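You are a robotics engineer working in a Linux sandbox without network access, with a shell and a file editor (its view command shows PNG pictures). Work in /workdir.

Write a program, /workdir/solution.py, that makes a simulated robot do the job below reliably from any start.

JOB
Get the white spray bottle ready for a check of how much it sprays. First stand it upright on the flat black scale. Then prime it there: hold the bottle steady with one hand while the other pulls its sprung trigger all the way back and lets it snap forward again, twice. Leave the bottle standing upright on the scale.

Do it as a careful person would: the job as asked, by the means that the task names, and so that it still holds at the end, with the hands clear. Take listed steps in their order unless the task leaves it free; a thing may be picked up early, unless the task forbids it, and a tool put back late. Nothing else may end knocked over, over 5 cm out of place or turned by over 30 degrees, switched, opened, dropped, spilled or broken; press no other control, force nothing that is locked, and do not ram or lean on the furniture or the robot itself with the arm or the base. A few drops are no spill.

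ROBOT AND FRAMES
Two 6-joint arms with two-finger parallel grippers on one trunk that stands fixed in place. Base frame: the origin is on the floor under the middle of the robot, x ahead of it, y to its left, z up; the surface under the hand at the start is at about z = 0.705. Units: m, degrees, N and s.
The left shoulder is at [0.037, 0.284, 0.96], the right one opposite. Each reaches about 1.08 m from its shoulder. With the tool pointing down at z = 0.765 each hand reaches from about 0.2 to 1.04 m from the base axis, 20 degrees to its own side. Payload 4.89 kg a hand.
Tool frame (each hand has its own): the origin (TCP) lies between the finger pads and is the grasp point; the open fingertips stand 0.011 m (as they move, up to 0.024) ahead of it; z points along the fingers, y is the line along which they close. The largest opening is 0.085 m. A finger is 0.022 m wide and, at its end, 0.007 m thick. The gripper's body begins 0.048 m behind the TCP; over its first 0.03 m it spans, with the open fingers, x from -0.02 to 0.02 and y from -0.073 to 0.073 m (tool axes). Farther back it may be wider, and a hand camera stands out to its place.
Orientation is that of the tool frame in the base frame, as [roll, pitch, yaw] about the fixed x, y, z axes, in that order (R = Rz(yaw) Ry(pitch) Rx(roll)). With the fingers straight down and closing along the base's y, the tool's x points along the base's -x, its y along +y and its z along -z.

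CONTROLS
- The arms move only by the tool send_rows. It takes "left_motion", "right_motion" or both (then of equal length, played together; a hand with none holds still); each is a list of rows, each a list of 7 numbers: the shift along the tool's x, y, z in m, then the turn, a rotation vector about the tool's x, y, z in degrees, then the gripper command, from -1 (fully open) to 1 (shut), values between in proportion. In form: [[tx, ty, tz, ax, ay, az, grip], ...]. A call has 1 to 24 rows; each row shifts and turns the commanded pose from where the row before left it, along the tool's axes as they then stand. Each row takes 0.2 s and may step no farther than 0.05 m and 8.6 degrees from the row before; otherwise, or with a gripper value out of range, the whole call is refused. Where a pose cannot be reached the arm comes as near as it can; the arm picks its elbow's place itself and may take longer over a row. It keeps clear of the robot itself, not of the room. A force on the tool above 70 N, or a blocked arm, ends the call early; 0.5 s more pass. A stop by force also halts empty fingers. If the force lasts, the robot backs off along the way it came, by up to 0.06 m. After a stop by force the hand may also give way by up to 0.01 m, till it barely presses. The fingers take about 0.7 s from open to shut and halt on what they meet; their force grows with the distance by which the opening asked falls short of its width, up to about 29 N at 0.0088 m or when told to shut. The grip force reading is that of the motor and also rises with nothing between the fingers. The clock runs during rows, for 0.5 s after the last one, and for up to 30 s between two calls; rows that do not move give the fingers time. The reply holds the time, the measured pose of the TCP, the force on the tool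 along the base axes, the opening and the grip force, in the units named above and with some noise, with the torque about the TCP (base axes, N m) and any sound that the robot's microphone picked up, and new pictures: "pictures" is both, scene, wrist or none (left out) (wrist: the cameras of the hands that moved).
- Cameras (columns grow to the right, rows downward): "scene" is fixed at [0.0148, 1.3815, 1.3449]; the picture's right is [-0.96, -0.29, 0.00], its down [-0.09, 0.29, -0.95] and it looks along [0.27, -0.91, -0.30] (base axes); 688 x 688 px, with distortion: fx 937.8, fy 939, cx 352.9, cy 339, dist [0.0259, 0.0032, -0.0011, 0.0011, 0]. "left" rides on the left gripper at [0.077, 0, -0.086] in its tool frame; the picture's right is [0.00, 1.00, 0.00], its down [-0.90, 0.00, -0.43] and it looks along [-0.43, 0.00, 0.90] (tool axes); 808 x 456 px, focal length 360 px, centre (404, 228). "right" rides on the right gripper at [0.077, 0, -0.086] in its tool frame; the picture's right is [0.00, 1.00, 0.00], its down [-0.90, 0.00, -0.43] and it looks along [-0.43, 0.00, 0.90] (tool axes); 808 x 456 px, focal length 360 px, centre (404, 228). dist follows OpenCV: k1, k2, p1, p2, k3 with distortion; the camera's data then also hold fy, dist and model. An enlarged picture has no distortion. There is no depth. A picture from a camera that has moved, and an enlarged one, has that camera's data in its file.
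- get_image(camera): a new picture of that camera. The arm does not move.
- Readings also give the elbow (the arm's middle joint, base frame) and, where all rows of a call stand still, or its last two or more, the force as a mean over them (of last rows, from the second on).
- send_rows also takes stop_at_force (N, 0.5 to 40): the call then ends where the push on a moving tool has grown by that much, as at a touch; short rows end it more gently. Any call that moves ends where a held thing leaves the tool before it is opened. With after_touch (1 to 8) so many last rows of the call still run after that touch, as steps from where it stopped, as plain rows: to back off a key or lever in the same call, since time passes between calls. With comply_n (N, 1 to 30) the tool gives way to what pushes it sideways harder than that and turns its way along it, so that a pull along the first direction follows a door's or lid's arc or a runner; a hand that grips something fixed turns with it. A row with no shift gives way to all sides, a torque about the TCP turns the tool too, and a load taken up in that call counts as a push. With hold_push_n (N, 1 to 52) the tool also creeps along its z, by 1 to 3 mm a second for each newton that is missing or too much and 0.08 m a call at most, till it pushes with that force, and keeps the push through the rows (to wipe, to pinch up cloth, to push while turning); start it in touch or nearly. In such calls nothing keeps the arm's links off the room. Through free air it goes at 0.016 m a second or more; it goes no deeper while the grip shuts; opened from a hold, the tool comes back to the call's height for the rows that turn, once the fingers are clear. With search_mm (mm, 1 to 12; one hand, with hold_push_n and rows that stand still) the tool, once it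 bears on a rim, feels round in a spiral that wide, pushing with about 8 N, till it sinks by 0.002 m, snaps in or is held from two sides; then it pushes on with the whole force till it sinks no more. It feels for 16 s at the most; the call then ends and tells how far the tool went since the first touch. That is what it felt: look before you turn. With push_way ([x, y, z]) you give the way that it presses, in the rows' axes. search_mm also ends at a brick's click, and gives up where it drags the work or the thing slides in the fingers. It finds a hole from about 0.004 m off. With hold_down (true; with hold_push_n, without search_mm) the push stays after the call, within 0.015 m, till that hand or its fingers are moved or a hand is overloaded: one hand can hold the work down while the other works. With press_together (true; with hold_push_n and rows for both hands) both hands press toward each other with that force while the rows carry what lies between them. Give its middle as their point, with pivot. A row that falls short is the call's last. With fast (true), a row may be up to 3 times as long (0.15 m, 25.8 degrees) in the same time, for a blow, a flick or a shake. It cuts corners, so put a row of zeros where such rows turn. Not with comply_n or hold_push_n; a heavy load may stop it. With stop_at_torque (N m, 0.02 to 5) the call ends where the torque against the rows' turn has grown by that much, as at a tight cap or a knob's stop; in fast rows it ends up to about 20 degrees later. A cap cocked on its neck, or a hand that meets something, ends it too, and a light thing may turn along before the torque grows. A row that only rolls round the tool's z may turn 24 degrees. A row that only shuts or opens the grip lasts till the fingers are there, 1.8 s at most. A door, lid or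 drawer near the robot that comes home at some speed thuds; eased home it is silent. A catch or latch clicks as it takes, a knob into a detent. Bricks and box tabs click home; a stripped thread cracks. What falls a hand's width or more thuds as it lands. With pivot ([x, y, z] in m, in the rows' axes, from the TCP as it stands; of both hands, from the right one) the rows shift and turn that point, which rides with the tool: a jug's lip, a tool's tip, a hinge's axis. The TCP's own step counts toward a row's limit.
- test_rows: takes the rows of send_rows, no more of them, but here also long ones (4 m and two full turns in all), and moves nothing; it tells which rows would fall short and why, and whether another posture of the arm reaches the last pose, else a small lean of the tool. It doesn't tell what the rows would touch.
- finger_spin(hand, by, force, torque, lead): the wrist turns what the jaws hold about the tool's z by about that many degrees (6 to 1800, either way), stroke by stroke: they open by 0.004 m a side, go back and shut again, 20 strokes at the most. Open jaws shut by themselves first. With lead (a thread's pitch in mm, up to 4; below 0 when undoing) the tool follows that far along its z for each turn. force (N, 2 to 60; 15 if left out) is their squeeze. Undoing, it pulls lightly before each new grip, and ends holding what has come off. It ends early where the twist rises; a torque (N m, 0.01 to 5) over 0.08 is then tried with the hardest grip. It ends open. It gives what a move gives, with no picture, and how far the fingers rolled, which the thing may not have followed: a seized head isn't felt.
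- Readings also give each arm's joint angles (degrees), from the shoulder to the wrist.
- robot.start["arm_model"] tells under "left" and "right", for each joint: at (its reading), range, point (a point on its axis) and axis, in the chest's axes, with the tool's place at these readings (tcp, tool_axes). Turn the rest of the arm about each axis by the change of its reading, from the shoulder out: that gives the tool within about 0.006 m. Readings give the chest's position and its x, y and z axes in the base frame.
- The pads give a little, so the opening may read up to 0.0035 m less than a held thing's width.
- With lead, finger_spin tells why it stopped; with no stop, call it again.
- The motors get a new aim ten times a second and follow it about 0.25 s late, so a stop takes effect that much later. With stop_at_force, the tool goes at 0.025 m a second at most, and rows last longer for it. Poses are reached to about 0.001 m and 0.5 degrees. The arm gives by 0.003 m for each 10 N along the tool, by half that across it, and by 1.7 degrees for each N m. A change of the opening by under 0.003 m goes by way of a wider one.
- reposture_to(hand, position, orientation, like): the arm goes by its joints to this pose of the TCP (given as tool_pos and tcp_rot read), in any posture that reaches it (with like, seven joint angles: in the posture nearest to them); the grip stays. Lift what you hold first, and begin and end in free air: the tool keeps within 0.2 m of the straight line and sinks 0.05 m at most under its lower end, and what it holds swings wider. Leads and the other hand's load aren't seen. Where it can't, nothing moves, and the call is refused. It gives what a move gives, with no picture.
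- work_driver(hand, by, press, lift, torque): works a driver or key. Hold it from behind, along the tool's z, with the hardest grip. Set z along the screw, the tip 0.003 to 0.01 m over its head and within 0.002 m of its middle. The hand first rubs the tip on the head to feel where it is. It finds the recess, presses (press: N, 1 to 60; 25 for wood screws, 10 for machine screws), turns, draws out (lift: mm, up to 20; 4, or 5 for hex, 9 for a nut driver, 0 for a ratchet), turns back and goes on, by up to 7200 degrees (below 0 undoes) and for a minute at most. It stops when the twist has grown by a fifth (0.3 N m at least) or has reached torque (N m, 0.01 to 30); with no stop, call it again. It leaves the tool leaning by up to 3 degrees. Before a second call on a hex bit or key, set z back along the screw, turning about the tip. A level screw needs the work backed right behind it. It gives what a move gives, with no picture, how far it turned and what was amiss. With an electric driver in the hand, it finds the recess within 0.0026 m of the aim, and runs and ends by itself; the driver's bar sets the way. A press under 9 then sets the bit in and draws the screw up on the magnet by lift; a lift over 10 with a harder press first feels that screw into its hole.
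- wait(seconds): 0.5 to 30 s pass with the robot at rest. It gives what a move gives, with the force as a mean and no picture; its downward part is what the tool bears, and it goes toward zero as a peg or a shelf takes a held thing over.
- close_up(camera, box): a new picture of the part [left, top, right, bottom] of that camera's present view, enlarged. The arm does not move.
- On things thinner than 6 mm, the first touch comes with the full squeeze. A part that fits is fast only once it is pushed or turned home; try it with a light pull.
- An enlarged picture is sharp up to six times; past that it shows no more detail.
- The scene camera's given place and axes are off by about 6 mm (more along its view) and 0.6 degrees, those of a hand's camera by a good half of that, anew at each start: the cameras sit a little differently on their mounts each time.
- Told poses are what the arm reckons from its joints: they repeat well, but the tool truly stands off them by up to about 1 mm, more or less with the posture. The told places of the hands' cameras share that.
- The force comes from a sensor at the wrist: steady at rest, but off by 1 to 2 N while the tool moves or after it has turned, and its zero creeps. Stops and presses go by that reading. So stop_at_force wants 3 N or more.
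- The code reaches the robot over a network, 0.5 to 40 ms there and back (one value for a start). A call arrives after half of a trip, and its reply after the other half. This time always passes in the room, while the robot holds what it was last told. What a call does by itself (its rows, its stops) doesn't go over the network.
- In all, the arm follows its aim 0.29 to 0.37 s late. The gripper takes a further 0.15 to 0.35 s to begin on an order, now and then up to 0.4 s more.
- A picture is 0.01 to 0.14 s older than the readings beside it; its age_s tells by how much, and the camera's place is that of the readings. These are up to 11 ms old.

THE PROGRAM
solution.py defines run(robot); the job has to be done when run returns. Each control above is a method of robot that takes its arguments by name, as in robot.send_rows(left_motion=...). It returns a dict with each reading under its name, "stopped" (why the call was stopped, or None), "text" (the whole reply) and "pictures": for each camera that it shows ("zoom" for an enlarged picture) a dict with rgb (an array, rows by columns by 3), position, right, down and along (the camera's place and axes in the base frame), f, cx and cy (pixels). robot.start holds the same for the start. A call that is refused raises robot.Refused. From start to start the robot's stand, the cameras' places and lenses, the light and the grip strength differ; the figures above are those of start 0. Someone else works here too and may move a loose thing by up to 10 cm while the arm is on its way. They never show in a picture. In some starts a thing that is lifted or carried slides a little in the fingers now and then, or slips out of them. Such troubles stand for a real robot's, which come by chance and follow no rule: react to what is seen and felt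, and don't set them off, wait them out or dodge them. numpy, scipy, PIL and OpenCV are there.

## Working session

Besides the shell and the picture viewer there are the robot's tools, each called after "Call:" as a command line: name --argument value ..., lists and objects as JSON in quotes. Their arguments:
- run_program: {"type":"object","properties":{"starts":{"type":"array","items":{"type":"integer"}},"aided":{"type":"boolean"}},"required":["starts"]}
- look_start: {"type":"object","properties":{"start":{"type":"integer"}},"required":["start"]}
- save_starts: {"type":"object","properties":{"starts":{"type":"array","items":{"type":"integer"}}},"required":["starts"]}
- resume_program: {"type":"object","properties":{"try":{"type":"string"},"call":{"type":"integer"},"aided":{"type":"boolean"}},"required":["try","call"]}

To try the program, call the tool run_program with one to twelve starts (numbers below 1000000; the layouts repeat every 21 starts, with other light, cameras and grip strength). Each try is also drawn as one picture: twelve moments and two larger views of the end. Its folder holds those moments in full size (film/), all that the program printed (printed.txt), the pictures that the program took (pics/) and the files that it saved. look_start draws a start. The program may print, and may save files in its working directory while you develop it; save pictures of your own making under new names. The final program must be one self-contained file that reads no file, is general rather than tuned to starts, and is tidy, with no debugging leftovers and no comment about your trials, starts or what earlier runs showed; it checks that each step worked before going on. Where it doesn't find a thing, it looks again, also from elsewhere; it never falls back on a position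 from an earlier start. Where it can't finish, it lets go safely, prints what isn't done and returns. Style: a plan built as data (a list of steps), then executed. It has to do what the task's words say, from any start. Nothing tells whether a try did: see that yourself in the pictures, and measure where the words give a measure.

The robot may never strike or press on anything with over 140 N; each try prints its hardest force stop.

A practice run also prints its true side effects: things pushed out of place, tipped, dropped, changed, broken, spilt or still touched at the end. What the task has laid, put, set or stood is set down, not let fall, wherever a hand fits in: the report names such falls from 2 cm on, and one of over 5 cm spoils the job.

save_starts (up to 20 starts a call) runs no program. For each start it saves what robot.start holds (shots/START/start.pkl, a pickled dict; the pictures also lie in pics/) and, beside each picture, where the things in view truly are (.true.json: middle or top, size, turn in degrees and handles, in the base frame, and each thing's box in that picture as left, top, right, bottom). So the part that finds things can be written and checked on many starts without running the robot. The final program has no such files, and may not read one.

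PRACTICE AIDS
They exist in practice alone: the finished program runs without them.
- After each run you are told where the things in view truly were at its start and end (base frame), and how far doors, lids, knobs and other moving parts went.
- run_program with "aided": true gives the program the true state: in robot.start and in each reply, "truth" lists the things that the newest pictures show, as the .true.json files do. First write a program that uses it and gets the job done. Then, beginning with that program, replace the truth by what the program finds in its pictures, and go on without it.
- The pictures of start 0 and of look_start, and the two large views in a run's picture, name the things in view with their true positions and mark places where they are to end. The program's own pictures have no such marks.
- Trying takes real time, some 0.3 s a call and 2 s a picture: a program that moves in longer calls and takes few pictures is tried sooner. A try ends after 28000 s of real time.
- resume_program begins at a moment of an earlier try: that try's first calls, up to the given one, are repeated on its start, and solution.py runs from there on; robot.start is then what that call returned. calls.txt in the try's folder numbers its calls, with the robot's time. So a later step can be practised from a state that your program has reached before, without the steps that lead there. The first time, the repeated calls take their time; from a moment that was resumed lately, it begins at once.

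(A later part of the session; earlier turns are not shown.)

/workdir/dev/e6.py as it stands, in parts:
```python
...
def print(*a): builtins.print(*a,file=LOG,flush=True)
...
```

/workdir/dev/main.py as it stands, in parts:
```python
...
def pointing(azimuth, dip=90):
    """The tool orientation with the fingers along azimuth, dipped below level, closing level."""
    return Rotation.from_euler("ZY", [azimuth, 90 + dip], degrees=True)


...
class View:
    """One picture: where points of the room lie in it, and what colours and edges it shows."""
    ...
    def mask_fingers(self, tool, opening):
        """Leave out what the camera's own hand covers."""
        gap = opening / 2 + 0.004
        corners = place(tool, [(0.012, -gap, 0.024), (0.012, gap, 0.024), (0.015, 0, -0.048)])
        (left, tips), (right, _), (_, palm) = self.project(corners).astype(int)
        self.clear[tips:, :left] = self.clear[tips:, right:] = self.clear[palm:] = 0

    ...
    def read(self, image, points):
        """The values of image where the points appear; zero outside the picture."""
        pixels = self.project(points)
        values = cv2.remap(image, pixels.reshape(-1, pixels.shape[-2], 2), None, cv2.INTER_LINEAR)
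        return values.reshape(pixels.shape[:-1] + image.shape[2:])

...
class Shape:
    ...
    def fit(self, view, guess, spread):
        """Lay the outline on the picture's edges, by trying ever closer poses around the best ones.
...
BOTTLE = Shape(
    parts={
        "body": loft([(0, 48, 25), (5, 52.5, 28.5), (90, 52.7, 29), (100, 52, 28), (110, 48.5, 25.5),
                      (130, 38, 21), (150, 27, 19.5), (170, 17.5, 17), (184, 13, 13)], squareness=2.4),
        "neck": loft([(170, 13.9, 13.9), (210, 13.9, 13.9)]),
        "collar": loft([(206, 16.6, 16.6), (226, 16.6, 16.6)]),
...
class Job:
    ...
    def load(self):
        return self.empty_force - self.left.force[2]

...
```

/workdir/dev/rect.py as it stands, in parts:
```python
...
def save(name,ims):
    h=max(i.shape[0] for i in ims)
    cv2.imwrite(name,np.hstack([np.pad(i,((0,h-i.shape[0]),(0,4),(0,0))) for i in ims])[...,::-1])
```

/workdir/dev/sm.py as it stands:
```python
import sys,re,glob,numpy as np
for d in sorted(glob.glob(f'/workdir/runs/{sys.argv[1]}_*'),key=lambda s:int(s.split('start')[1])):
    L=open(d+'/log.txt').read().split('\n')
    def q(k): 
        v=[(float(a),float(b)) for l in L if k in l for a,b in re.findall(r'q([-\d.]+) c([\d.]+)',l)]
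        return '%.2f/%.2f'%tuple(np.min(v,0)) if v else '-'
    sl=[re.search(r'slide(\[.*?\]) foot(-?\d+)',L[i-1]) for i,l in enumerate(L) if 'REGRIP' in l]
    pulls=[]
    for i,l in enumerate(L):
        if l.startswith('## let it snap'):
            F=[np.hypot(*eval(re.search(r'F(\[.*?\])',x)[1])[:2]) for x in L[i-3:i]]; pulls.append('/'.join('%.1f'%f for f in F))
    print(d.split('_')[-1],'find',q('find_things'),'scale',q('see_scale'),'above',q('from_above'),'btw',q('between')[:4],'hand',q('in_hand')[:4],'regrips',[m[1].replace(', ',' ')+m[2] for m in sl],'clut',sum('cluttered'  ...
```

Call:
run_program --starts '[179,122,192,46,165,120,135,34]' --aided true

```text
start 179: the program ran to its end; ended at 109 s after 78 calls; force stops 0; side effects: none; picture: runs/023_start179/film.png
truly, at the start (base frame, m): spray bottle middle [0.383, -0.1, 0.84], turned -180.0 degrees; kitchen scale pan top [0.577, 0.135, 0.723], turned 90.0 degrees; spray bottle trigger middle [0.419, -0.1, 0.93], turned to -0.0 degrees (shut 0.0, open 20.0); press lever middle [0.547, 0.399, 0.947], turned to -0.0 degrees (shut 0.0, open 110.0); press ram middle [0.58, 0.35, 0.86], slid to -0.0 (shut 0.0, open 0.048); lock barrel middle [0.582, -0.369, 0.717], turned -155.0 degrees; lock barrel middle [0.58, -0.346, 0.717], turned 43.0 degrees; lock barrel middle [0.564, -0.328, 0.717], turned -152.0 degrees; lock barrel middle [0.559, -0.371, 0.716], turned -9.0 degrees; lock barrel middle [0.553, -0.35, 0.716], turned 108.0 degrees; lock plunger middle [0.582, -0.234, 0.714], turned 177.0 degrees; lock barrel middle [0.522, -0.364, 0.717], turned -129.0 degrees; lock plunger middle [0.569, -0.212, 0.714], turned -112.0 degrees; lock plunger middle [0.754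, -0.557, 0.713], turned 110.0 degrees; kitchen scale tare button middle [0.681, 0.19, 0.724], slid to -0.0 (shut 0.0, open 0.002); lock plunger middle [0.735, -0.562, 0.713], turned 150.0 degrees
truly, at the end (base frame, m): spray bottle middle [0.572, 0.137, 0.858], turned 137.0 degrees; kitchen scale pan top [0.577, 0.135, 0.723], turned 90.0 degrees; spray bottle trigger middle [0.599, 0.112, 0.948], turned to -0.0 degrees (shut 0.0, open 20.0); press lever middle [0.547, 0.399, 0.947], turned to -0.0 degrees (shut 0.0, open 110.0); press ram middle [0.58, 0.35, 0.86], slid to -0.0 (shut 0.0, open 0.048); lock barrel middle [0.522, -0.364, 0.717], turned -129.0 degrees; kitchen scale middle [0.595, 0.135, 0.714], turned 90.0 degrees; lock barrel middle [0.559, -0.371, 0.716], turned -9.0 degrees; lock barrel middle [0.553, -0.35, 0.716], turned 108.0 degrees; lock barrel middle [0.582, -0.369, 0.717], turned -155.0 degrees; lock barrel middle [0.564, -0.328, 0.717], turned -152.0 degrees; kitchen scale tare button middle [0.681, 0.19, 0.724], slid to -0.0 (shut 0.0, open 0.002); lock barrel middle [0.58, -0.346, 0.717], turned 43.0 degrees; white parts tray middle [0.532, -0.275, 0.712], turned 90.0 degrees; cord lock middle [0.514, -0.024, 0.718], turned 40.0 degrees; cord lock button middle [0.522, -0.033, 0.715], slid to -0.0 (shut 0.0, open 0.004)
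truly, parts that move: spray bottle trigger turns from 0 (shut) to 20 (open) degrees: -0 at the start, -0 to 20 on the way, -0 at the end; press lever turns from 0 (shut) to 110 (open) degrees: -0 at the start, -0 to -0 on the way, -0 at the end; press ram slides from 0 (shut) to 48 (open) mm: -0 at the start, -0 to -0 on the way, -0 at the end; kitchen scale tare button slides from 0 (shut) to 2 (open) mm: -0 at the start, -0 to -0 on the way, -0 at the end; cord lock button slides from 0 (shut) to 4 (open) mm: -0 at the start, -0 to -0 on the way, -0 at the end
Done: the bottle stands on the scale and is primed with two pulls.

start 122: the program ran to its end; ended at 107 s after 80 calls; force stops 0; side effects: none; picture: runs/023_start122/film.png
truly, at the start (base frame, m): spray bottle middle [0.383, -0.1, 0.84], turned 180.0 degrees; kitchen scale pan top [0.577, 0.135, 0.723], turned 90.0 degrees; spray bottle trigger middle [0.419, -0.1, 0.93], turned to -0.0 degrees (shut 0.0, open 20.0); press lever middle [0.547, 0.399, 0.947], turned to -0.0 degrees (shut 0.0, open 110.0); press ram middle [0.58, 0.35, 0.86], slid to -0.0 (shut 0.0, open 0.048); lock plunger middle [0.582, -0.234, 0.714], turned 177.0 degrees; lock barrel middle [0.564, -0.328, 0.717], turned -152.0 degrees; lock plunger middle [0.569, -0.212, 0.714], turned -112.0 degrees; lock plunger middle [0.545, -0.204, 0.714], turned -98.0 degrees; lock barrel middle [0.58, -0.346, 0.717], turned 43.0 degrees; white parts tray middle [0.532, -0.275, 0.712], turned 90.0 degrees; lock plunger middle [0.579, -0.191, 0.714], turned -136.0 degrees; lock barrel middle [0.553, -0.35, 0.716], turned 108.0 degrees; kitchen scale middle [0.595, 0.135, 0.714], turned 90.0 degrees; lock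 plunger middle [0.557, -0.183, 0.714], turned 129.0 degrees; lock plunger middle [0.508, -0.188, 0.714], turned -177.0 degrees
truly, at the end (base frame, m): spray bottle middle [0.577, 0.128, 0.858], turned 137.0 degrees; kitchen scale pan top [0.577, 0.135, 0.723], turned 90.0 degrees; spray bottle trigger middle [0.604, 0.103, 0.948], turned to -0.0 degrees (shut 0.0, open 20.0); press lever middle [0.547, 0.399, 0.947], turned to -0.0 degrees (shut 0.0, open 110.0); press ram middle [0.58, 0.35, 0.86], slid to -0.0 (shut 0.0, open 0.048); kitchen scale middle [0.595, 0.135, 0.714], turned 90.0 degrees; lock barrel middle [0.522, -0.364, 0.717], turned -129.0 degrees; lock barrel middle [0.559, -0.371, 0.716], turned -9.0 degrees; lock barrel middle [0.553, -0.35, 0.716], turned 108.0 degrees; kitchen scale tare button middle [0.681, 0.19, 0.724], slid to -0.0 (shut 0.0, open 0.002); lock barrel middle [0.582, -0.369, 0.717], turned -155.0 degrees; lock barrel middle [0.564, -0.328, 0.717], turned -152.0 degrees; lock barrel middle [0.58, -0.346, 0.717], turned 43.0 degrees; white parts tray middle [0.532, -0.275, 0.712], turned 90.0 degrees; cord lock middle [0.514, -0.024, 0.718], turned 40.0 degrees; cord lock button middle [0.522, -0.033, 0.715], slid to -0.0 (shut 0.0, open 0.004)
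truly, parts that move: spray bottle trigger turns from 0 (shut) to 20 (open) degrees: -0 at the start, -0 to 20 on the way, -0 at the end; press lever turns from 0 (shut) to 110 (open) degrees: -0 at the start, -0 to -0 on the way, -0 at the end; press ram slides from 0 (shut) to 48 (open) mm: -0 at the start, -0 to -0 on the way, -0 at the end; kitchen scale tare button slides from 0 (shut) to 2 (open) mm: -0 at the start, -0 to -0 on the way, -0 at the end; cord lock button slides from 0 (shut) to 4 (open) mm: -0 at the start, -0 to -0 on the way, -0 at the end
Done: the bottle stands on the scale and is primed with two pulls.

start 192: the program ran to its end; ended at 104 s after 78 calls; force stops 0; side effects: none; picture: runs/023_start192/film.png
truly, at the start (base frame, m): spray bottle middle [0.433, -0.1, 0.84], turned 180.0 degrees; kitchen scale pan top [0.627, 0.135, 0.723], turned 90.0 degrees; spray bottle trigger middle [0.469, -0.1, 0.93], turned to -0.0 degrees (shut 0.0, open 20.0); press lever middle [0.597, 0.399, 0.947], turned to -0.0 degrees (shut 0.0, open 110.0); press ram middle [0.63, 0.35, 0.86], slid to -0.0 (shut 0.0, open 0.048); kitchen scale tare button middle [0.731, 0.19, 0.724], slid to -0.0 (shut 0.0, open 0.002); kitchen scale middle [0.645, 0.135, 0.714], turned 90.0 degrees; lock plunger middle [0.558, -0.188, 0.714], turned -177.0 degrees; lock plunger middle [0.595, -0.204, 0.714], turned -98.0 degrees; white parts tray middle [0.582, -0.275, 0.712], turned 90.0 degrees; lock plunger middle [0.619, -0.212, 0.714], turned -112.0 degrees; lock plunger middle [0.607, -0.183, 0.714], turned 129.0 degrees; lock plunger middle [0.632, -0.234, 0.714], turned 177.0 degrees; lock barrel middle [0.614, -0.328, 0.717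], turned -152.0 degrees; lock spring middle [0.621, -0.285, 0.711], turned 157.0 degrees; lock barrel middle [0.572, -0.364, 0.717], turned -129.0 degrees
truly, at the end (base frame, m): spray bottle middle [0.624, 0.132, 0.858], turned 135.0 degrees; kitchen scale pan top [0.627, 0.135, 0.723], turned 90.0 degrees; spray bottle trigger middle [0.65, 0.106, 0.948], turned to -0.0 degrees (shut 0.0, open 20.0); press lever middle [0.597, 0.399, 0.947], turned to -0.0 degrees (shut 0.0, open 110.0); press ram middle [0.63, 0.35, 0.86], slid to -0.0 (shut 0.0, open 0.048); kitchen scale middle [0.645, 0.135, 0.714], turned 90.0 degrees; lock barrel middle [0.572, -0.364, 0.717], turned -129.0 degrees; kitchen scale tare button middle [0.731, 0.19, 0.724], slid to -0.0 (shut 0.0, open 0.002); lock barrel middle [0.609, -0.371, 0.716], turned -9.0 degrees; lock barrel middle [0.603, -0.35, 0.716], turned 108.0 degrees; lock barrel middle [0.614, -0.328, 0.717], turned -152.0 degrees; lock barrel middle [0.632, -0.369, 0.717], turned -155.0 degrees; lock barrel middle [0.63, -0.346, 0.717], turned 43.0 degrees; cord lock middle [0.564, -0.024, 0.718], turned 40.0 degrees; white parts tray middle [0.582, -0.275, 0.712], turned 90.0 degrees; cord lock button middle [0.572, -0.033, 0.715], slid to -0.0 (shut 0.0, open 0.004)
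truly, parts that move: spray bottle trigger turns from 0 (shut) to 20 (open) degrees: -0 at the start, -0 to 20 on the way, -0 at the end; press lever turns from 0 (shut) to 110 (open) degrees: -0 at the start, -0 to -0 on the way, -0 at the end; press ram slides from 0 (shut) to 48 (open) mm: -0 at the start, -0 to -0 on the way, -0 at the end; kitchen scale tare button slides from 0 (shut) to 2 (open) mm: -0 at the start, -0 to -0 on the way, -0 at the end; cord lock button slides from 0 (shut) to 4 (open) mm: -0 at the start, -0 to -0 on the way, -0 at the end
Done: the bottle stands on the scale and is primed with two pulls.

start 46: the program ran to its end; ended at 133 s after 111 calls; force stops 0; side effects: none; picture: runs/023_start46/film.png
truly, at the start (base frame, m): spray bottle middle [0.383, -0.05, 0.84], turned 180.0 degrees; kitchen scale pan top [0.577, 0.185, 0.723], turned 90.0 degrees; spray bottle trigger middle [0.419, -0.05, 0.93], turned to -0.0 degrees (shut 0.0, open 20.0); press lever middle [0.547, 0.449, 0.947], turned to -0.0 degrees (shut 0.0, open 110.0); press ram middle [0.58, 0.4, 0.86], slid to -0.0 (shut 0.0, open 0.048); lock barrel middle [0.58, -0.296, 0.717], turned 43.0 degrees; lock barrel middle [0.564, -0.278, 0.717], turned -152.0 degrees; lock barrel middle [0.582, -0.319, 0.717], turned -155.0 degrees; lock plunger middle [0.582, -0.184, 0.714], turned 177.0 degrees; lock barrel middle [0.553, -0.3, 0.716], turned 108.0 degrees; lock barrel middle [0.559, -0.321, 0.716], turned -9.0 degrees; lock plunger middle [0.569, -0.162, 0.714], turned -112.0 degrees; lock plunger middle [0.579, -0.141, 0.714], turned -136.0 degrees; white parts tray middle [0.532, -0.225, 0.712], turned 90.0 degrees; lock plunger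 middle [0.545, -0.154, 0.714], turned -98.0 degrees; lock plunger middle [0.557, -0.133, 0.714], turned 129.0 degrees
truly, at the end (base frame, m): spray bottle middle [0.573, 0.169, 0.858], turned 140.0 degrees; kitchen scale pan top [0.577, 0.185, 0.723], turned 90.0 degrees; spray bottle trigger middle [0.601, 0.145, 0.948], turned to -0.0 degrees (shut 0.0, open 20.0); press lever middle [0.547, 0.449, 0.947], turned to -0.0 degrees (shut 0.0, open 110.0); press ram middle [0.58, 0.4, 0.86], slid to -0.0 (shut 0.0, open 0.048); kitchen scale middle [0.595, 0.185, 0.714], turned 90.0 degrees; lock barrel middle [0.522, -0.314, 0.717], turned -129.0 degrees; lock barrel middle [0.559, -0.321, 0.716], turned -9.0 degrees; kitchen scale tare button middle [0.681, 0.24, 0.724], slid to -0.0 (shut 0.0, open 0.002); lock barrel middle [0.553, -0.3, 0.716], turned 108.0 degrees; lock barrel middle [0.582, -0.319, 0.717], turned -155.0 degrees; lock barrel middle [0.58, -0.296, 0.717], turned 43.0 degrees; lock barrel middle [0.564, -0.278, 0.717], turned -152.0 degrees; cord lock middle [0.514, 0.026, 0.718], turned 40.0 degrees; cord lock button middle [0.522, 0.017, 0.715], slid to -0.0 (shut 0.0, open 0.004); cord lock middle [0.57, 0.002, 0.718], turned -20.0 degrees
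truly, parts that move: spray bottle trigger turns from 0 (shut) to 20 (open) degrees: -0 at the start, -0 to 20 on the way, -0 at the end; press lever turns from 0 (shut) to 110 (open) degrees: -0 at the start, -0 to -0 on the way, -0 at the end; press ram slides from 0 (shut) to 48 (open) mm: -0 at the start, -0 to -0 on the way, -0 at the end; kitchen scale tare button slides from 0 (shut) to 2 (open) mm: -0 at the start, -0 to -0 on the way, -0 at the end; cord lock button slides from 0 (shut) to 4 (open) mm: -0 at the start, -0 to -0 on the way, -0 at the end
Done: the bottle stands on the scale and is primed with two pulls.

start 165: the program ran to its end; ended at 107 s after 78 calls; force stops 0; side effects: none; picture: runs/023_start165/film.png
truly, at the start (base frame, m): spray bottle middle [0.383, -0.1, 0.84], turned 180.0 degrees; kitchen scale pan top [0.577, 0.135, 0.723], turned 90.0 degrees; spray bottle trigger middle [0.419, -0.1, 0.93], turned to -0.0 degrees (shut 0.0, open 20.0); press lever middle [0.547, 0.399, 0.947], turned to -0.0 degrees (shut 0.0, open 110.0); press ram middle [0.58, 0.35, 0.86], slid to -0.0 (shut 0.0, open 0.048); kitchen scale tare button middle [0.681, 0.19, 0.724], slid to -0.0 (shut 0.0, open 0.002); kitchen scale middle [0.595, 0.135, 0.714], turned 90.0 degrees; lock plunger middle [0.582, -0.234, 0.714], turned 177.0 degrees; lock spring coils middle [0.582, -0.268, 0.711], slid to 0.0 (shut 0.0, open 0.007); lock spring middle [0.58, -0.272, 0.711], turned 160.0 degrees; lock spring middle [0.571, -0.285, 0.711], turned 157.0 degrees; lock spring coils middle [0.564, -0.268, 0.711], slid to 0.0 (shut 0.0, open 0.007); lock spring middle [0.562, -0.264, 0.711], turned 23.0 degrees; lock barrel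 middle [0.564, -0.328, 0.717], turned -152.0 degrees; lock plunger middle [0.569, -0.212, 0.714], turned -112.0 degrees; lock barrel middle [0.58, -0.346, 0.717], turned 43.0 degrees
truly, at the end (base frame, m): spray bottle middle [0.581, 0.138, 0.858], turned 136.0 degrees; kitchen scale pan top [0.577, 0.135, 0.723], turned 90.0 degrees; spray bottle trigger middle [0.608, 0.113, 0.948], turned to -0.0 degrees (shut 0.0, open 20.0); press lever middle [0.547, 0.399, 0.947], turned to -0.0 degrees (shut 0.0, open 110.0); press ram middle [0.58, 0.35, 0.86], slid to -0.0 (shut 0.0, open 0.048); lock barrel middle [0.522, -0.364, 0.717], turned -129.0 degrees; kitchen scale middle [0.595, 0.135, 0.714], turned 90.0 degrees; lock barrel middle [0.559, -0.371, 0.716], turned -9.0 degrees; lock barrel middle [0.553, -0.35, 0.716], turned 108.0 degrees; kitchen scale tare button middle [0.681, 0.19, 0.724], slid to -0.0 (shut 0.0, open 0.002); lock barrel middle [0.582, -0.369, 0.717], turned -155.0 degrees; lock barrel middle [0.564, -0.328, 0.717], turned -152.0 degrees; lock barrel middle [0.58, -0.346, 0.717], turned 43.0 degrees; lock spring coils middle [0.527, -0.291, 0.711], slid to 0.0 (shut 0.0, open 0.007); lock spring middle [0.531, -0.293, 0.711], turned -118.0 degrees; white parts tray middle [0.532, -0.275, 0.712], turned 90.0 degrees
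truly, parts that move: spray bottle trigger turns from 0 (shut) to 20 (open) degrees: -0 at the start, -0 to 20 on the way, -0 at the end; press lever turns from 0 (shut) to 110 (open) degrees: -0 at the start, -0 to -0 on the way, -0 at the end; press ram slides from 0 (shut) to 48 (open) mm: -0 at the start, -0 to -0 on the way, -0 at the end; kitchen scale tare button slides from 0 (shut) to 2 (open) mm: -0 at the start, -0 to -0 on the way, -0 at the end; lock spring coils slides from 0 (shut) to 7 (open) mm: 0 at the start, 0 to 0 on the way, 0 at the end; cord lock button slides from 0 (shut) to 4 (open) mm: -0 at the start, -0 to -0 on the way, -0 at the end
Done: the bottle stands on the scale and is primed with two pulls.

start 120: the program ran to its end; ended at 121 s after 96 calls; force stops 0; side effects: none; picture: runs/023_start120/film.png
truly, at the start (base frame, m): spray bottle middle [0.433, -0.1, 0.84], turned 180.0 degrees; kitchen scale pan top [0.627, 0.135, 0.723], turned 90.0 degrees; spray bottle trigger middle [0.469, -0.1, 0.93], turned to -0.0 degrees (shut 0.0, open 20.0); press lever middle [0.597, 0.399, 0.947], turned to -0.0 degrees (shut 0.0, open 110.0); press ram middle [0.63, 0.35, 0.86], slid to -0.0 (shut 0.0, open 0.048); kitchen scale middle [0.645, 0.135, 0.714], turned 90.0 degrees; kitchen scale tare button middle [0.731, 0.19, 0.724], slid to -0.0 (shut 0.0, open 0.002); lock barrel middle [0.614, -0.328, 0.717], turned -152.0 degrees; lock plunger middle [0.632, -0.234, 0.714], turned 177.0 degrees; lock barrel middle [0.63, -0.346, 0.717], turned 43.0 degrees; lock plunger middle [0.619, -0.212, 0.714], turned -112.0 degrees; lock barrel middle [0.603, -0.35, 0.716], turned 108.0 degrees; lock plunger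 middle [0.595, -0.204, 0.714], turned -98.0 degrees; lock barrel middle [0.632, -0.369, 0.717], turned -155.0 degrees; white parts tray middle [0.582, -0.275, 0.712], turned 90.0 degrees; lock plunger middle [0.629, -0.191, 0.714], turned -136.0 degrees
truly, at the end (base frame, m): spray bottle middle [0.63, 0.134, 0.858], turned 137.0 degrees; kitchen scale pan top [0.627, 0.135, 0.723], turned 90.0 degrees; spray bottle trigger middle [0.657, 0.109, 0.948], turned to -0.0 degrees (shut 0.0, open 20.0); press lever middle [0.597, 0.399, 0.947], turned to -0.0 degrees (shut 0.0, open 110.0); press ram middle [0.63, 0.35, 0.86], slid to -0.0 (shut 0.0, open 0.048); kitchen scale middle [0.645, 0.135, 0.714], turned 90.0 degrees; lock barrel middle [0.572, -0.364, 0.717], turned -129.0 degrees; kitchen scale tare button middle [0.731, 0.19, 0.724], slid to -0.0 (shut 0.0, open 0.002); lock barrel middle [0.609, -0.371, 0.716], turned -9.0 degrees; lock barrel middle [0.603, -0.35, 0.716], turned 108.0 degrees; lock barrel middle [0.614, -0.328, 0.717], turned -152.0 degrees; lock barrel middle [0.632, -0.369, 0.717], turned -155.0 degrees; lock barrel middle [0.63, -0.346, 0.717], turned 43.0 degrees; cord lock middle [0.564, -0.024, 0.718], turned 40.0 degrees; white parts tray middle [0.582, -0.275, 0.712], turned 90.0 degrees; cord lock middle [0.62, -0.048, 0.718], turned -20.0 degrees
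truly, parts that move: spray bottle trigger turns from 0 (shut) to 20 (open) degrees: -0 at the start, -0 to 20 on the way, -0 at the end; press lever turns from 0 (shut) to 110 (open) degrees: -0 at the start, -0 to -0 on the way, -0 at the end; press ram slides from 0 (shut) to 48 (open) mm: -0 at the start, -0 to -0 on the way, -0 at the end; kitchen scale tare button slides from 0 (shut) to 2 (open) mm: -0 at the start, -0 to -0 on the way, -0 at the end; cord lock button slides from 0 (shut) to 4 (open) mm: -0 at the start, -0 to -0 on the way, -0 at the end
Done: the bottle stands on the scale and is primed with two pulls.

start 135: the program ran to its end; ended at 108 s after 78 calls; force stops 0; side effects: none; picture: runs/023_start135/film.png
truly, at the start (base frame, m): spray bottle middle [0.433, -0.1, 0.84], turned 180.0 degrees; kitchen scale pan top [0.627, 0.135, 0.723], turned 90.0 degrees; spray bottle trigger middle [0.469, -0.1, 0.93], turned to -0.0 degrees (shut 0.0, open 20.0); press ram middle [0.63, 0.35, 0.86], slid to -0.0 (shut 0.0, open 0.048); press lever middle [0.597, 0.399, 0.947], turned to -0.0 degrees (shut 0.0, open 110.0); kitchen scale tare button middle [0.731, 0.19, 0.724], slid to -0.0 (shut 0.0, open 0.002); kitchen scale middle [0.645, 0.135, 0.714], turned 90.0 degrees; white parts tray middle [0.582, -0.275, 0.712], turned 90.0 degrees; lock plunger middle [0.558, -0.188, 0.714], turned -177.0 degrees; lock plunger middle [0.595, -0.204, 0.714], turned -98.0 degrees; lock barrel middle [0.614, -0.328, 0.717], turned -152.0 degrees; lock barrel middle [0.572, -0.364, 0.717], turned -129.0 degrees; lock plunger middle [0.619, -0.212, 0.714], turned -112.0 degrees; lock plunger middle [0.632, -0.234, 0.714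], turned 177.0 degrees; lock barrel middle [0.603, -0.35, 0.716], turned 108.0 degrees; lock plunger middle [0.607, -0.183, 0.714], turned 129.0 degrees
truly, at the end (base frame, m): spray bottle middle [0.621, 0.135, 0.858], turned 135.0 degrees; kitchen scale pan top [0.627, 0.135, 0.723], turned 90.0 degrees; spray bottle trigger middle [0.647, 0.109, 0.948], turned to -0.0 degrees (shut 0.0, open 20.0); press lever middle [0.597, 0.399, 0.947], turned to -0.0 degrees (shut 0.0, open 110.0); press ram middle [0.63, 0.35, 0.86], slid to -0.0 (shut 0.0, open 0.048); kitchen scale middle [0.645, 0.135, 0.714], turned 90.0 degrees; lock barrel middle [0.572, -0.364, 0.717], turned -129.0 degrees; kitchen scale tare button middle [0.731, 0.19, 0.724], slid to -0.0 (shut 0.0, open 0.002); lock barrel middle [0.609, -0.371, 0.716], turned -9.0 degrees; lock barrel middle [0.603, -0.35, 0.716], turned 108.0 degrees; lock barrel middle [0.614, -0.328, 0.717], turned -152.0 degrees; lock barrel middle [0.632, -0.369, 0.717], turned -155.0 degrees; lock barrel middle [0.63, -0.346, 0.717], turned 43.0 degrees; cord lock middle [0.564, -0.024, 0.718], turned 40.0 degrees; white parts tray middle [0.582, -0.275, 0.712], turned 90.0 degrees; cord lock button middle [0.572, -0.033, 0.715], slid to -0.0 (shut 0.0, open 0.004)
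truly, parts that move: spray bottle trigger turns from 0 (shut) to 20 (open) degrees: -0 at the start, -0 to 20 on the way, -0 at the end; press ram slides from 0 (shut) to 48 (open) mm: -0 at the start, -0 to -0 on the way, -0 at the end; press lever turns from 0 (shut) to 110 (open) degrees: -0 at the start, -0 to -0 on the way, -0 at the end; kitchen scale tare button slides from 0 (shut) to 2 (open) mm: -0 at the start, -0 to -0 on the way, -0 at the end; cord lock button slides from 0 (shut) to 4 (open) mm: -0 at the start, -0 to -0 on the way, -0 at the end
Done: the bottle stands on the scale and is primed with two pulls.

start 34: the program ran to its end; ended at 109 s after 80 calls; force stops 0; side effects: none; picture: runs/023_start34/film.png
truly, at the start (base frame, m): spray bottle middle [0.383, -0.05, 0.84], turned 180.0 degrees; kitchen scale pan top [0.577, 0.185, 0.723], turned 90.0 degrees; spray bottle trigger middle [0.419, -0.05, 0.93], turned to -0.0 degrees (shut 0.0, open 20.0); press lever middle [0.547, 0.449, 0.947], turned to -0.0 degrees (shut 0.0, open 110.0); press ram middle [0.58, 0.4, 0.86], slid to -0.0 (shut 0.0, open 0.048); kitchen scale middle [0.595, 0.185, 0.714], turned 90.0 degrees; lock plunger middle [0.545, -0.154, 0.714], turned -98.0 degrees; lock plunger middle [0.569, -0.162, 0.714], turned -112.0 degrees; lock plunger middle [0.508, -0.138, 0.714], turned -177.0 degrees; lock plunger middle [0.582, -0.184, 0.714], turned 177.0 degrees; lock plunger middle [0.557, -0.133, 0.714], turned 129.0 degrees; lock spring middle [0.562, -0.214, 0.711], turned 23.0 degrees; lock spring coils middle [0.564, -0.218, 0.711], slid to 0.0 (shut 0.0, open 0.007); lock plunger middle [0.579, -0.141, 0.714], turned -136.0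 degrees; lock spring coils middle [0.582, -0.218, 0.711], slid to 0.0 (shut 0.0, open 0.007); lock spring middle [0.58, -0.222, 0.711], turned 160.0 degrees
truly, at the end (base frame, m): spray bottle middle [0.572, 0.186, 0.858], turned 141.0 degrees; kitchen scale pan top [0.577, 0.185, 0.723], turned 90.0 degrees; spray bottle trigger middle [0.601, 0.163, 0.948], turned to -0.0 degrees (shut 0.0, open 20.0); press lever middle [0.547, 0.449, 0.947], turned to -0.0 degrees (shut 0.0, open 110.0); press ram middle [0.58, 0.4, 0.86], slid to -0.0 (shut 0.0, open 0.048); kitchen scale middle [0.595, 0.185, 0.714], turned 90.0 degrees; lock barrel middle [0.522, -0.314, 0.717], turned -129.0 degrees; kitchen scale tare button middle [0.681, 0.24, 0.724], slid to -0.0 (shut 0.0, open 0.002); lock barrel middle [0.559, -0.321, 0.716], turned -9.0 degrees; lock barrel middle [0.553, -0.3, 0.716], turned 108.0 degrees; lock barrel middle [0.582, -0.319, 0.717], turned -155.0 degrees; lock barrel middle [0.58, -0.296, 0.717], turned 43.0 degrees; lock barrel middle [0.564, -0.278, 0.717], turned -152.0 degrees; cord lock middle [0.514, 0.026, 0.718], turned 40.0 degrees; cord lock button middle [0.522, 0.017, 0.715], slid to -0.0 (shut 0.0, open 0.004); cord lock middle [0.57, 0.002, 0.718], turned -20.0 degrees
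truly, parts that move: spray bottle trigger turns from 0 (shut) to 20 (open) degrees: -0 at the start, -0 to 20 on the way, -0 at the end; press lever turns from 0 (shut) to 110 (open) degrees: -0 at the start, -0 to -0 on the way, -0 at the end; press ram slides from 0 (shut) to 48 (open) mm: -0 at the start, -0 to -0 on the way, -0 at the end; lock spring coils slides from 0 (shut) to 7 (open) mm: 0 at the start, 0 to 0 on the way, 0 at the end; kitchen scale tare button slides from 0 (shut) to 2 (open) mm: -0 at the start, -0 to -0 on the way, -0 at the end; cord lock button slides from 0 (shut) to 4 (open) mm: -0 at the start, -0 to -0 on the way, -0 at the end
Done: the bottle stands on the scale and is primed with two pulls.
```

```bash
cd /workdir && cp dev/main.py solution.py; python3 dev/sm.py 016
```

```text
(no output)
```

```bash
cd /workdir && cp dev/main.py dev/main_v3.py; python3 dev/sm.py 023; sed -n '/## carry/,/## hold/p' runs/023_start46/log.txt | cut -c1-125 | sed 's/ q0.* slide/ slide/' | tail -62
```

```text
start34 find 0.56/0.94 scale 0.53/0.90 above 0.44/0.62 btw 0.51 hand 0.48 regrips [] clut 0 clicks 2 ['10.1/11.5/14.5', '10.7/11.5/16.1'] restarts 0 
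start46 find 0.57/0.95 scale 0.52/0.92 above 0.47/0.62 btw 0.54 hand 0.51 regrips ['[-2 0 -13]1', '[0 -1 -13]1', '[-2 1 -14]1'] clut 0 clicks 2 ['11.2/12.6/16.5', '11.4/12.2/15.6'] restarts 0 
start120 find 0.56/0.98 scale 0.55/0.91 above 0.46/0.61 btw 0.52 hand 0.48 regrips ['[-2 -1 -8]21'] clut 0 clicks 2 ['11.9/14.9/19.2', '12.1/14.9/19.0'] restarts 0 
start122 find 0.56/0.90 scale 0.55/0.84 above 0.42/0.58 btw 0.50 hand 0.49 regrips [] clut 0 clicks 2 ['10.8/11.8/15.8', '10.7/11.8/16.1'] restarts 0 
start135 find 0.55/0.96 scale 0.53/0.94 above 0.46/0.60 btw 0.51 hand 0.51 regrips [] clut 0 clicks 2 ['10.5/12.0/15.9', '11.0/12.1/16.5'] restarts 0 
start165 find 0.54/0.95 scale 0.55/0.92 above 0.41/0.57 btw 0.46 hand 0.47 regrips [] clut 0 clicks 2 ['10.8/11.8/15.3', '11.2/12.1/15.6'] restarts 0 
start179 find 0.52/0.84 scale 0.53/0.69 above 0.42/0.62 btw 0.49 hand 0.48 regrips [] clut 0 clicks 2 ['10.8/11.4/15.5', '10.5/11.7/15.7'] restarts 0 
start192 find 0.55/0.86 scale 0.52/0.85 above 0.45/0.62 btw 0.52 hand 0.50 regrips [] clut 0 clicks 2 ['10.7/11.6/14.7', '10.5/11.2/14.6'] restarts 0 
    see_in_hand  B[379, -38, 961] [-13.3, 0.8, -0.3] slide[0, -4, -1] foot0 load-0.8 
28.2 l [379, -35, 959] az-13 F[-0.3, -0.0, 1.0] o24.0   | b[384, -37, 0] y167 t1
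    see_in_hand  B[379, -35, 963] [-13.5, 0.6, -1.0] slide[0, 0, 1] foot2 load-0.2 
29.6 l [379, -35, 971] az-13 F[0.4, 0.2, -7.7] o24.0   | b[384, -36, 13] y167 t0
    see_in_hand  B[379, -34, 976] [-13.5, 0.7, -0.5] slide[0, 0, 1] foot14 load8.5 
31.3 l [382, -25, 972] az-23 F[0.3, -0.9, 0.5] o27.2 row 4 (left hand): FORCE  | b[385, -28, 0] y156 t0
    see_in_hand  B[381, -27, 962] [-23.7, 0.8, -0.4] slide[0, -1, -13] foot1 load0.3 
  REGRIP
32.5 l [382, -25, 972] az-23 F[-0.3, -1.6, 2.1] o24.0   | b[386, -27, 0] y158 t0
34.2 l [382, -25, 972] az-23 F[0.0, -0.5, 0.3] o31.7   | b[386, -28, 0] y158 t0
    see_in_hand  B[381, -26, 963] [-22.5, 0.5, -0.3] slide[-1, -1, -12] foot2 load0.5 
35.8 l [382, -26, 959] az-23 F[0.0, -0.4, 0.5] o31.7   | b[386, -28, 0] y158 t0
    see_in_hand  B[381, -26, 961] [-22.4, 0.5, -0.4] slide[-1, -1, -1] foot0 load0.3 
37.8 l [382, -26, 960] az-23 F[0.1, -0.9, 0.3] o24.0   | b[386, -27, 0] y158 t0
    see_in_hand  B[382, -25, 962] [-22.5, 0.5, -0.7] slide[0, 1, -1] foot1 load0.2 
39.2 l [382, -25, 973] az-23 F[-0.7, 0.3, -8.4] o24.0   | b[386, -27, 13] y158 t0
    see_in_hand  B[381, -25, 975] [-22.5, 0.6, -0.6] slide[0, 1, -1] foot14 load8.9 
42.4 l [393, 24, 973] az-70 F[0.1, -1.9, -9.4] o24.0   | b[394, 19, 13] y110 t0
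    see_in_hand  B[392, 24, 977] [-70.4, 0.6, -0.4] slide[0, 0, 1] foot16 load9.9 
45.0 l [399, 54, 973] az-83 F[0.9, 0.5, 0.1] o27.2 row 9 (left hand): FORCE  | b[398, 51, 0] y97 t0
    see_in_hand  B[397, 55, 962] [-83.2, 0.5, -0.2] slide[-2, 1, -14] foot1 load0.4 
  REGRIP
46.3 l [399, 54, 973] az-83 F[-0.3, 0.1, 0.5] o24.0   | b[399, 51, 0] y97 t0
48.1 l [399, 54, 973] az-83 F[0.4, 0.1, 0.2] o31.7   | b[398, 51, 0] y97 t0
    see_in_hand  B[397, 55, 962] [-83.2, 0.6, -0.1] slide[-2, 1, -14] foot1 load0.3 
49.7 l [399, 54, 959] az-83 F[0.3, -0.4, 0.2] o31.7   | b[398, 51, 0] y97 t0
    see_in_hand  B[397, 55, 962] [-83.3, 0.5, -0.2] slide[-2, 1, 0] foot1 load0.3 
51.9 l [399, 55, 959] az-83 F[0.2, -0.4, 0.6] o24.0   | b[399, 51, 0] y97 t0
    see_in_hand  B[399, 56, 963] [-83.3, 0.5, -0.5] slide[0, 1, 1] foot2 load-0.4 
53.3 l [399, 55, 971] az-83 F[-0.1, 0.2, -8.1] o24.0   | b[398, 51, 12] y97 t0
    see_in_hand  B[398, 56, 976] [-83.2, 0.6, -0.6] slide[0, 1, 2] foot15 load8.3 
56.9 l [412, 114, 971] az-91 F[0.2, -1.6, -7.4] o24.0   | b[412, 109, 12] y89 t0
    see_in_hand  B[412, 115, 975] [-91.4, 0.5, -0.2] slide[0, 1, 1] foot14 load7.6 
60.5 l [426, 173, 970] az-91 F[0.7, 0.4, -8.5] o24.0   | b[424, 169, 12] y89 t1
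    see_in_hand  B[425, 174, 975] [-91.4, 0.5, -0.8] slide[-1, 1, 1] foot14 load8.7 
    see_scale  S[589, 170, 723] [-1.0, 0.0, 0.0] q0.68 c0.95 True
    see_in_hand  B[425, 174, 975] [-91.4, 0.5, -0.8] slide[-1, 1, 1] foot14 load8.7 
62.3 l [426, 173, 983] az-91 F[0.4, 0.9, -8.4] o24.0   | b[424, 169, 24] y89 t0
    see_in_hand  B[425, 174, 987] [-91.4, 0.5, -0.7] slide[0, 1, 1] foot26 load8.6 
64.6 l [453, 173, 983] az-91 F[-1.1, 0.4, -7.4] o24.0   | b[452, 169, 24] y89 t0
    see_in_hand  B[452, 174, 988] [-91.3, 0.6, -0.2] slide[-1, 1, 1] foot26 load7.6 
66.7 l [478, 173, 983] az-91 F[0.4, 0.5, -10.1] o24.0   | b[477, 169, 24] y89 t1
    see_in_hand  B[478, 174, 987] [-91.3, 0.6, -0.8] slide[-1, 1, 1] foot26 load10.3 
68.9 l [505, 171, 983] az-91 F[0.4, -0.1, -7.6] o24.0   | b[504, 168, 24] y89 t0
    see_in_hand  B[504, 173, 987] [-91.3, 0.8, -0.3] slide[-1, 1, 1] foot26 load7.8 
71.1 l [532, 171, 983] az-92 F[-0.7, -0.3, -7.8] o24.0   | b[530, 167, 24] y88 t0
    see_in_hand  B[531, 172, 986] [-91.9, 1.0, -0.4] slide[-1, 1, 0] foot25 load8.0 
    see_in_hand  B[531, 172, 986] [-91.9, 1.1, -0.4] slide[-1, 1, 0] foot25 load8.0 
74.1 l [571, 170, 984] az-43 F[-0.1, 0.5, -6.2] o24.0   | b[573, 167, 25] y136 t1
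    see_in_hand  B[570, 172, 989] [-43.8, 0.5, -0.8] slide[-1, 1, 2] foot27 load6.4 
75.3 l [571, 169, 983] az-40 F[0.0, -0.1, -7.4] o24.0   | b[574, 168, 24] y140 t0
    see_in_hand  B[570, 170, 988] [-39.7, 0.7, 0.2] slide[-1, 1, 1] foot26 load7.6 
    see_scale  S[588, 171, 723] [-1.2, 0.0, 0.0] q0.52 c0.92 True
## set it down on the pan
77.2 l [570, 170, 977] az-39 F[1.1, 0.5, -5.6] o24.0 row 5 (left hand): FORCE  | b[574, 168, 18] y140 t0
78.0 l [570, 170, 977] az-39 F[0.7, 0.9, -0.8] o24.0   | b[574, 168, 18] y140 t0
    see_in_hand  B[570, 171, 981] [-39.8, 0.7, 0.1] slide[-1, 1, 1] foot20 load1.0 
## let it stand
81.2 l [571, 170, 977] az-39 F[0.4, 0.5, -0.7] o85.1   | b[574, 168, 18] y140 t0
82.7 l [570, 170, 1046] az-39 F[-0.6, 0.5, -0.8] o85.1   | b[574, 168, 18] y140 t0
    see_from_above  B[570, 172, 979] [-39.9, 0.0, 0.0] q0.52 c0.62 
## hold it steady
```

```bash
cd /workdir && time python3 dev/t9.py 015,023 1,1.2,0.6 2>&1 | tail -30
```

```text
gain 1.0
  S0 q 0.64(23) c 0.75(23) err 2.13(165) yaw 1.17(23) bad [] FP q 0.32(120) c 0.61 maxc 0.68(135)
  B0 q 0.52(179) c 0.98(23) err 7.33(120) yaw 4.27(46) bad [] FP q 0.14(34) c 0.27 maxc 0.85(179)
  S1 q 0.50(23) c 0.66(23) err 2.86(34) yaw 1.58(23) bad [] FP q 0.34(122) c 0.48 maxc 0.70(20)
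  B1 q 0.42(34) c 0.98(46) err 24.73(120) yaw 4.59(22) bad [] FP q 0.39(122) c 1.00 maxc 1.00(23)
  A0 q 0.46(122) c 0.54(23) err 0.56(21) yaw 0.13(122) bad [] FP q 0.28(135) c 0.52 maxc 0.53(192)
  A1 q 0.41(165) c 0.60(165) err 1.20(22) yaw 0.69(22) bad [] FP q 0.29(46) c 0.47 maxc 0.52(34)
  A2 q 0.40(23) c 0.60(23) err 0.76(23) yaw 0.38(23) bad [] FP q 0.28(34) c 0.48 maxc 0.52(179)
gain 1.2
  S0 q 0.61(23) c 0.62(23) err 2.21(23) yaw 0.86(22) bad []
  B0 q 0.49(23) c 0.97(23) err 7.24(120) yaw 3.91(46) bad []
  S1 q 0.48(23) c 0.64(23) err 2.64(34) yaw 1.63(23) bad []
  B1 q 0.42(23) c 0.98(46) err 24.96(120) yaw 4.49(120) bad []
  A0 q 0.42(23) c 0.50(23) err 0.78(34) yaw 0.46(165) bad []
  A1 q 0.28(192) c 0.53(192) err 13.08(192) yaw 0.75(22) bad []
  A2 q 0.13(23) c 0.48(23) err 47.15(23) yaw 5.58(23) bad ['23']
gain 0.6
  S0 q 0.63(23) c 0.75(23) err 2.12(165) yaw 1.22(23) bad []
  B0 q 0.53(23) c 0.97(179) err 7.48(120) yaw 3.76(46) bad []
  S1 q 0.49(23) c 0.67(23) err 2.93(34) yaw 1.94(46) bad []
  B1 q 0.41(23) c 0.98(46) err 25.31(120) yaw 4.71(22) bad ['120']
  A0 q 0.45(122) c 0.54(23) err 0.56(34) yaw 0.14(165) bad []
  A1 q 0.39(165) c 0.60(21) err 1.27(22) yaw 0.76(22) bad []
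  A2 q 0.39(23) c 0.60(23) err 0.73(23) yaw 0.36(23) bad []
real	2m47.368s
user	4m26.853s
sys	0m1.957s
```

```bash
cd /workdir && cat > dev/t10.py <<'EOF'
from t9 import *
ims=[]
for d in ('023_start192','015_start23','023_start122','023_start165'):
    d='/workdir/runs/'+d; L=open(d+'/log.txt').read()
    ev=[(k,np.r_[np.array(eval(p))/1000,eval(r)]) for k,p,r in re.findall(r'see_(from_above|between_fingers|in_hand) +B(\[.*?\]) (\[.*?\])',L)]
    Lf=sorted(glob.glob(d+'/pics/*_left.png'))[1:]; assert len(ev)==len(Lf)
    for g in (1,1.12,1.25):
        o=[]
        for i,((k,B),f) in enumerate(zip(ev,Lf)):
            p=load(f,g); v=View(p); az=np.degrees(np.arctan2(-p['right'][0],p['right'][1])); t=pointing(az)
            v.mask_fingers([*(p['position']-t.apply([.077,0,-.086])),*t.as_euler('ZYX',degrees=True)],.024 if k=='in_hand' else .085)
            m=BOTTLE.fit(v,B+[.001,-.001,.001,0,0,0],[.002,.002,.003,1,1.5,1.5] if k=='in_hand' else [.003,.003,.003,2,0,0])
            o.append('%s%.0f/%.0f'%(k[0],m.outline*100,np.linalg.norm((m.pose-B)[:3])*1000))
            if g==1.12 and i==len(ev)-3: ims.append(p['rgb'][:,270:540])
        print(d[-3:],g,*o)
Image.fromarray(np.hstack(ims)).save('/tmp/m.png')
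EOF
cd dev && python3 t10.py
```

```text
192 1 f50/1 b55/0 i51/1 i52/1 i53/1 i60/1 i56/1 i54/1 i54/1 i54/1 i53/1 i53/0 i50/1 i50/3 i51/1 i52/1 i52/1 f50/1 b53/1 f47/1 f46/2
192 1.12 f49/1 b54/0 i48/1 i50/1 i51/1 i60/1 i55/0 i54/1 i53/1 i52/1 i51/1 i50/0 i49/1 i49/2 i50/2 i51/1 i52/1 f48/1 b51/1 f44/1 f45/1
192 1.25 f45/1 b50/0 i46/1 i48/1 i49/1 i58/1 i50/1 i49/1 i48/1 i48/1 i46/1 i47/3 i45/2 i47/4 i48/3 i49/1 i51/1 f45/1 b49/1 f42/1 f42/1
t23 1 f48/1 b48/1 i48/1 i49/0 i52/0 i51/0 i49/0 i48/0 i49/1 i54/1 i53/1 i50/0 i50/0 i50/0 i48/1 i48/1 i49/0 i52/1 i51/1 i47/0 i48/0 i46/0 i46/0 i43/1 i43/1 i46/0 i47/0 f46/1 b46/1 f51/1 b44/0 f47/0 b46/1 f47/0 f42/1
t23 1.12 f46/1 b46/1 i48/1 i49/0 i51/0 i49/0 i48/0 i46/0 i48/1 i52/1 i52/1 i51/0 i51/0 i50/0 i48/1 i48/1 i49/0 i51/1 i51/1 i47/0 i48/0 i45/0 i46/0 i43/1 i43/1 i46/0 i47/0 f45/1 b46/1 f51/1 b42/0 f46/0 b46/1 f46/0 f41/2
t23 1.25 f43/0 b44/1 i46/1 i47/1 i49/0 i47/0 i46/0 i44/0 i47/1 i49/1 i48/0 i48/0 i49/0 i46/0 i45/1 i44/1 i46/0 i47/1 i48/1 i45/0 i44/0 i42/0 i43/0 i41/1 i42/1 i45/0 i46/0 f41/1 b44/1 f50/1 b40/0 f44/1 b44/1 f43/0 f38/1
122 1 f48/0 b55/0 i50/0 i51/0 i51/1 i58/1 i59/1 i54/1 i52/1 i52/0 i52/1 i50/1 i52/0 i51/1 i48/0 i49/1 i49/0 i49/0 f46/1 b50/1 f45/0 f43/1
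122 1.12 f46/0 b54/0 i50/0 i50/0 i50/1 i56/1 i59/1 i55/1 i52/1 i52/0 i52/1 i51/1 i53/0 i52/1 i49/1 i50/1 i49/1 i50/1 f45/1 b49/1 f44/0 f43/1
122 1.25 f43/1 b52/0 i49/0 i49/1 i48/1 i54/1 i57/1 i52/1 i51/1 i52/0 i52/1 i50/1 i51/0 i50/1 i48/1 i49/1 i49/1 i49/0 f43/1 b48/1 f43/0 f42/1
165 1 f50/0 b51/1 i51/1 i52/1 i53/1 i61/1 i57/0 i55/1 i55/0 i55/1 i53/0 i54/1 i53/1 i54/2 i55/1 i48/1 i47/1 f41/0 b45/1 f42/0 f43/0
165 1.12 f50/0 b50/1 i50/0 i51/1 i53/1 i61/1 i58/0 i56/1 i56/0 i57/1 i54/0 i55/1 i54/1 i55/2 i55/2 i48/1 i46/1 f40/0 b44/1 f41/0 f43/0
165 1.25 f47/1 b49/0 i50/0 i51/0 i53/1 i61/1 i58/0 i56/1 i55/0 i56/1 i54/0 i55/1 i54/1 i55/1 i55/2 i47/0 i46/1 f40/0 b44/1 f41/1 f42/0
```

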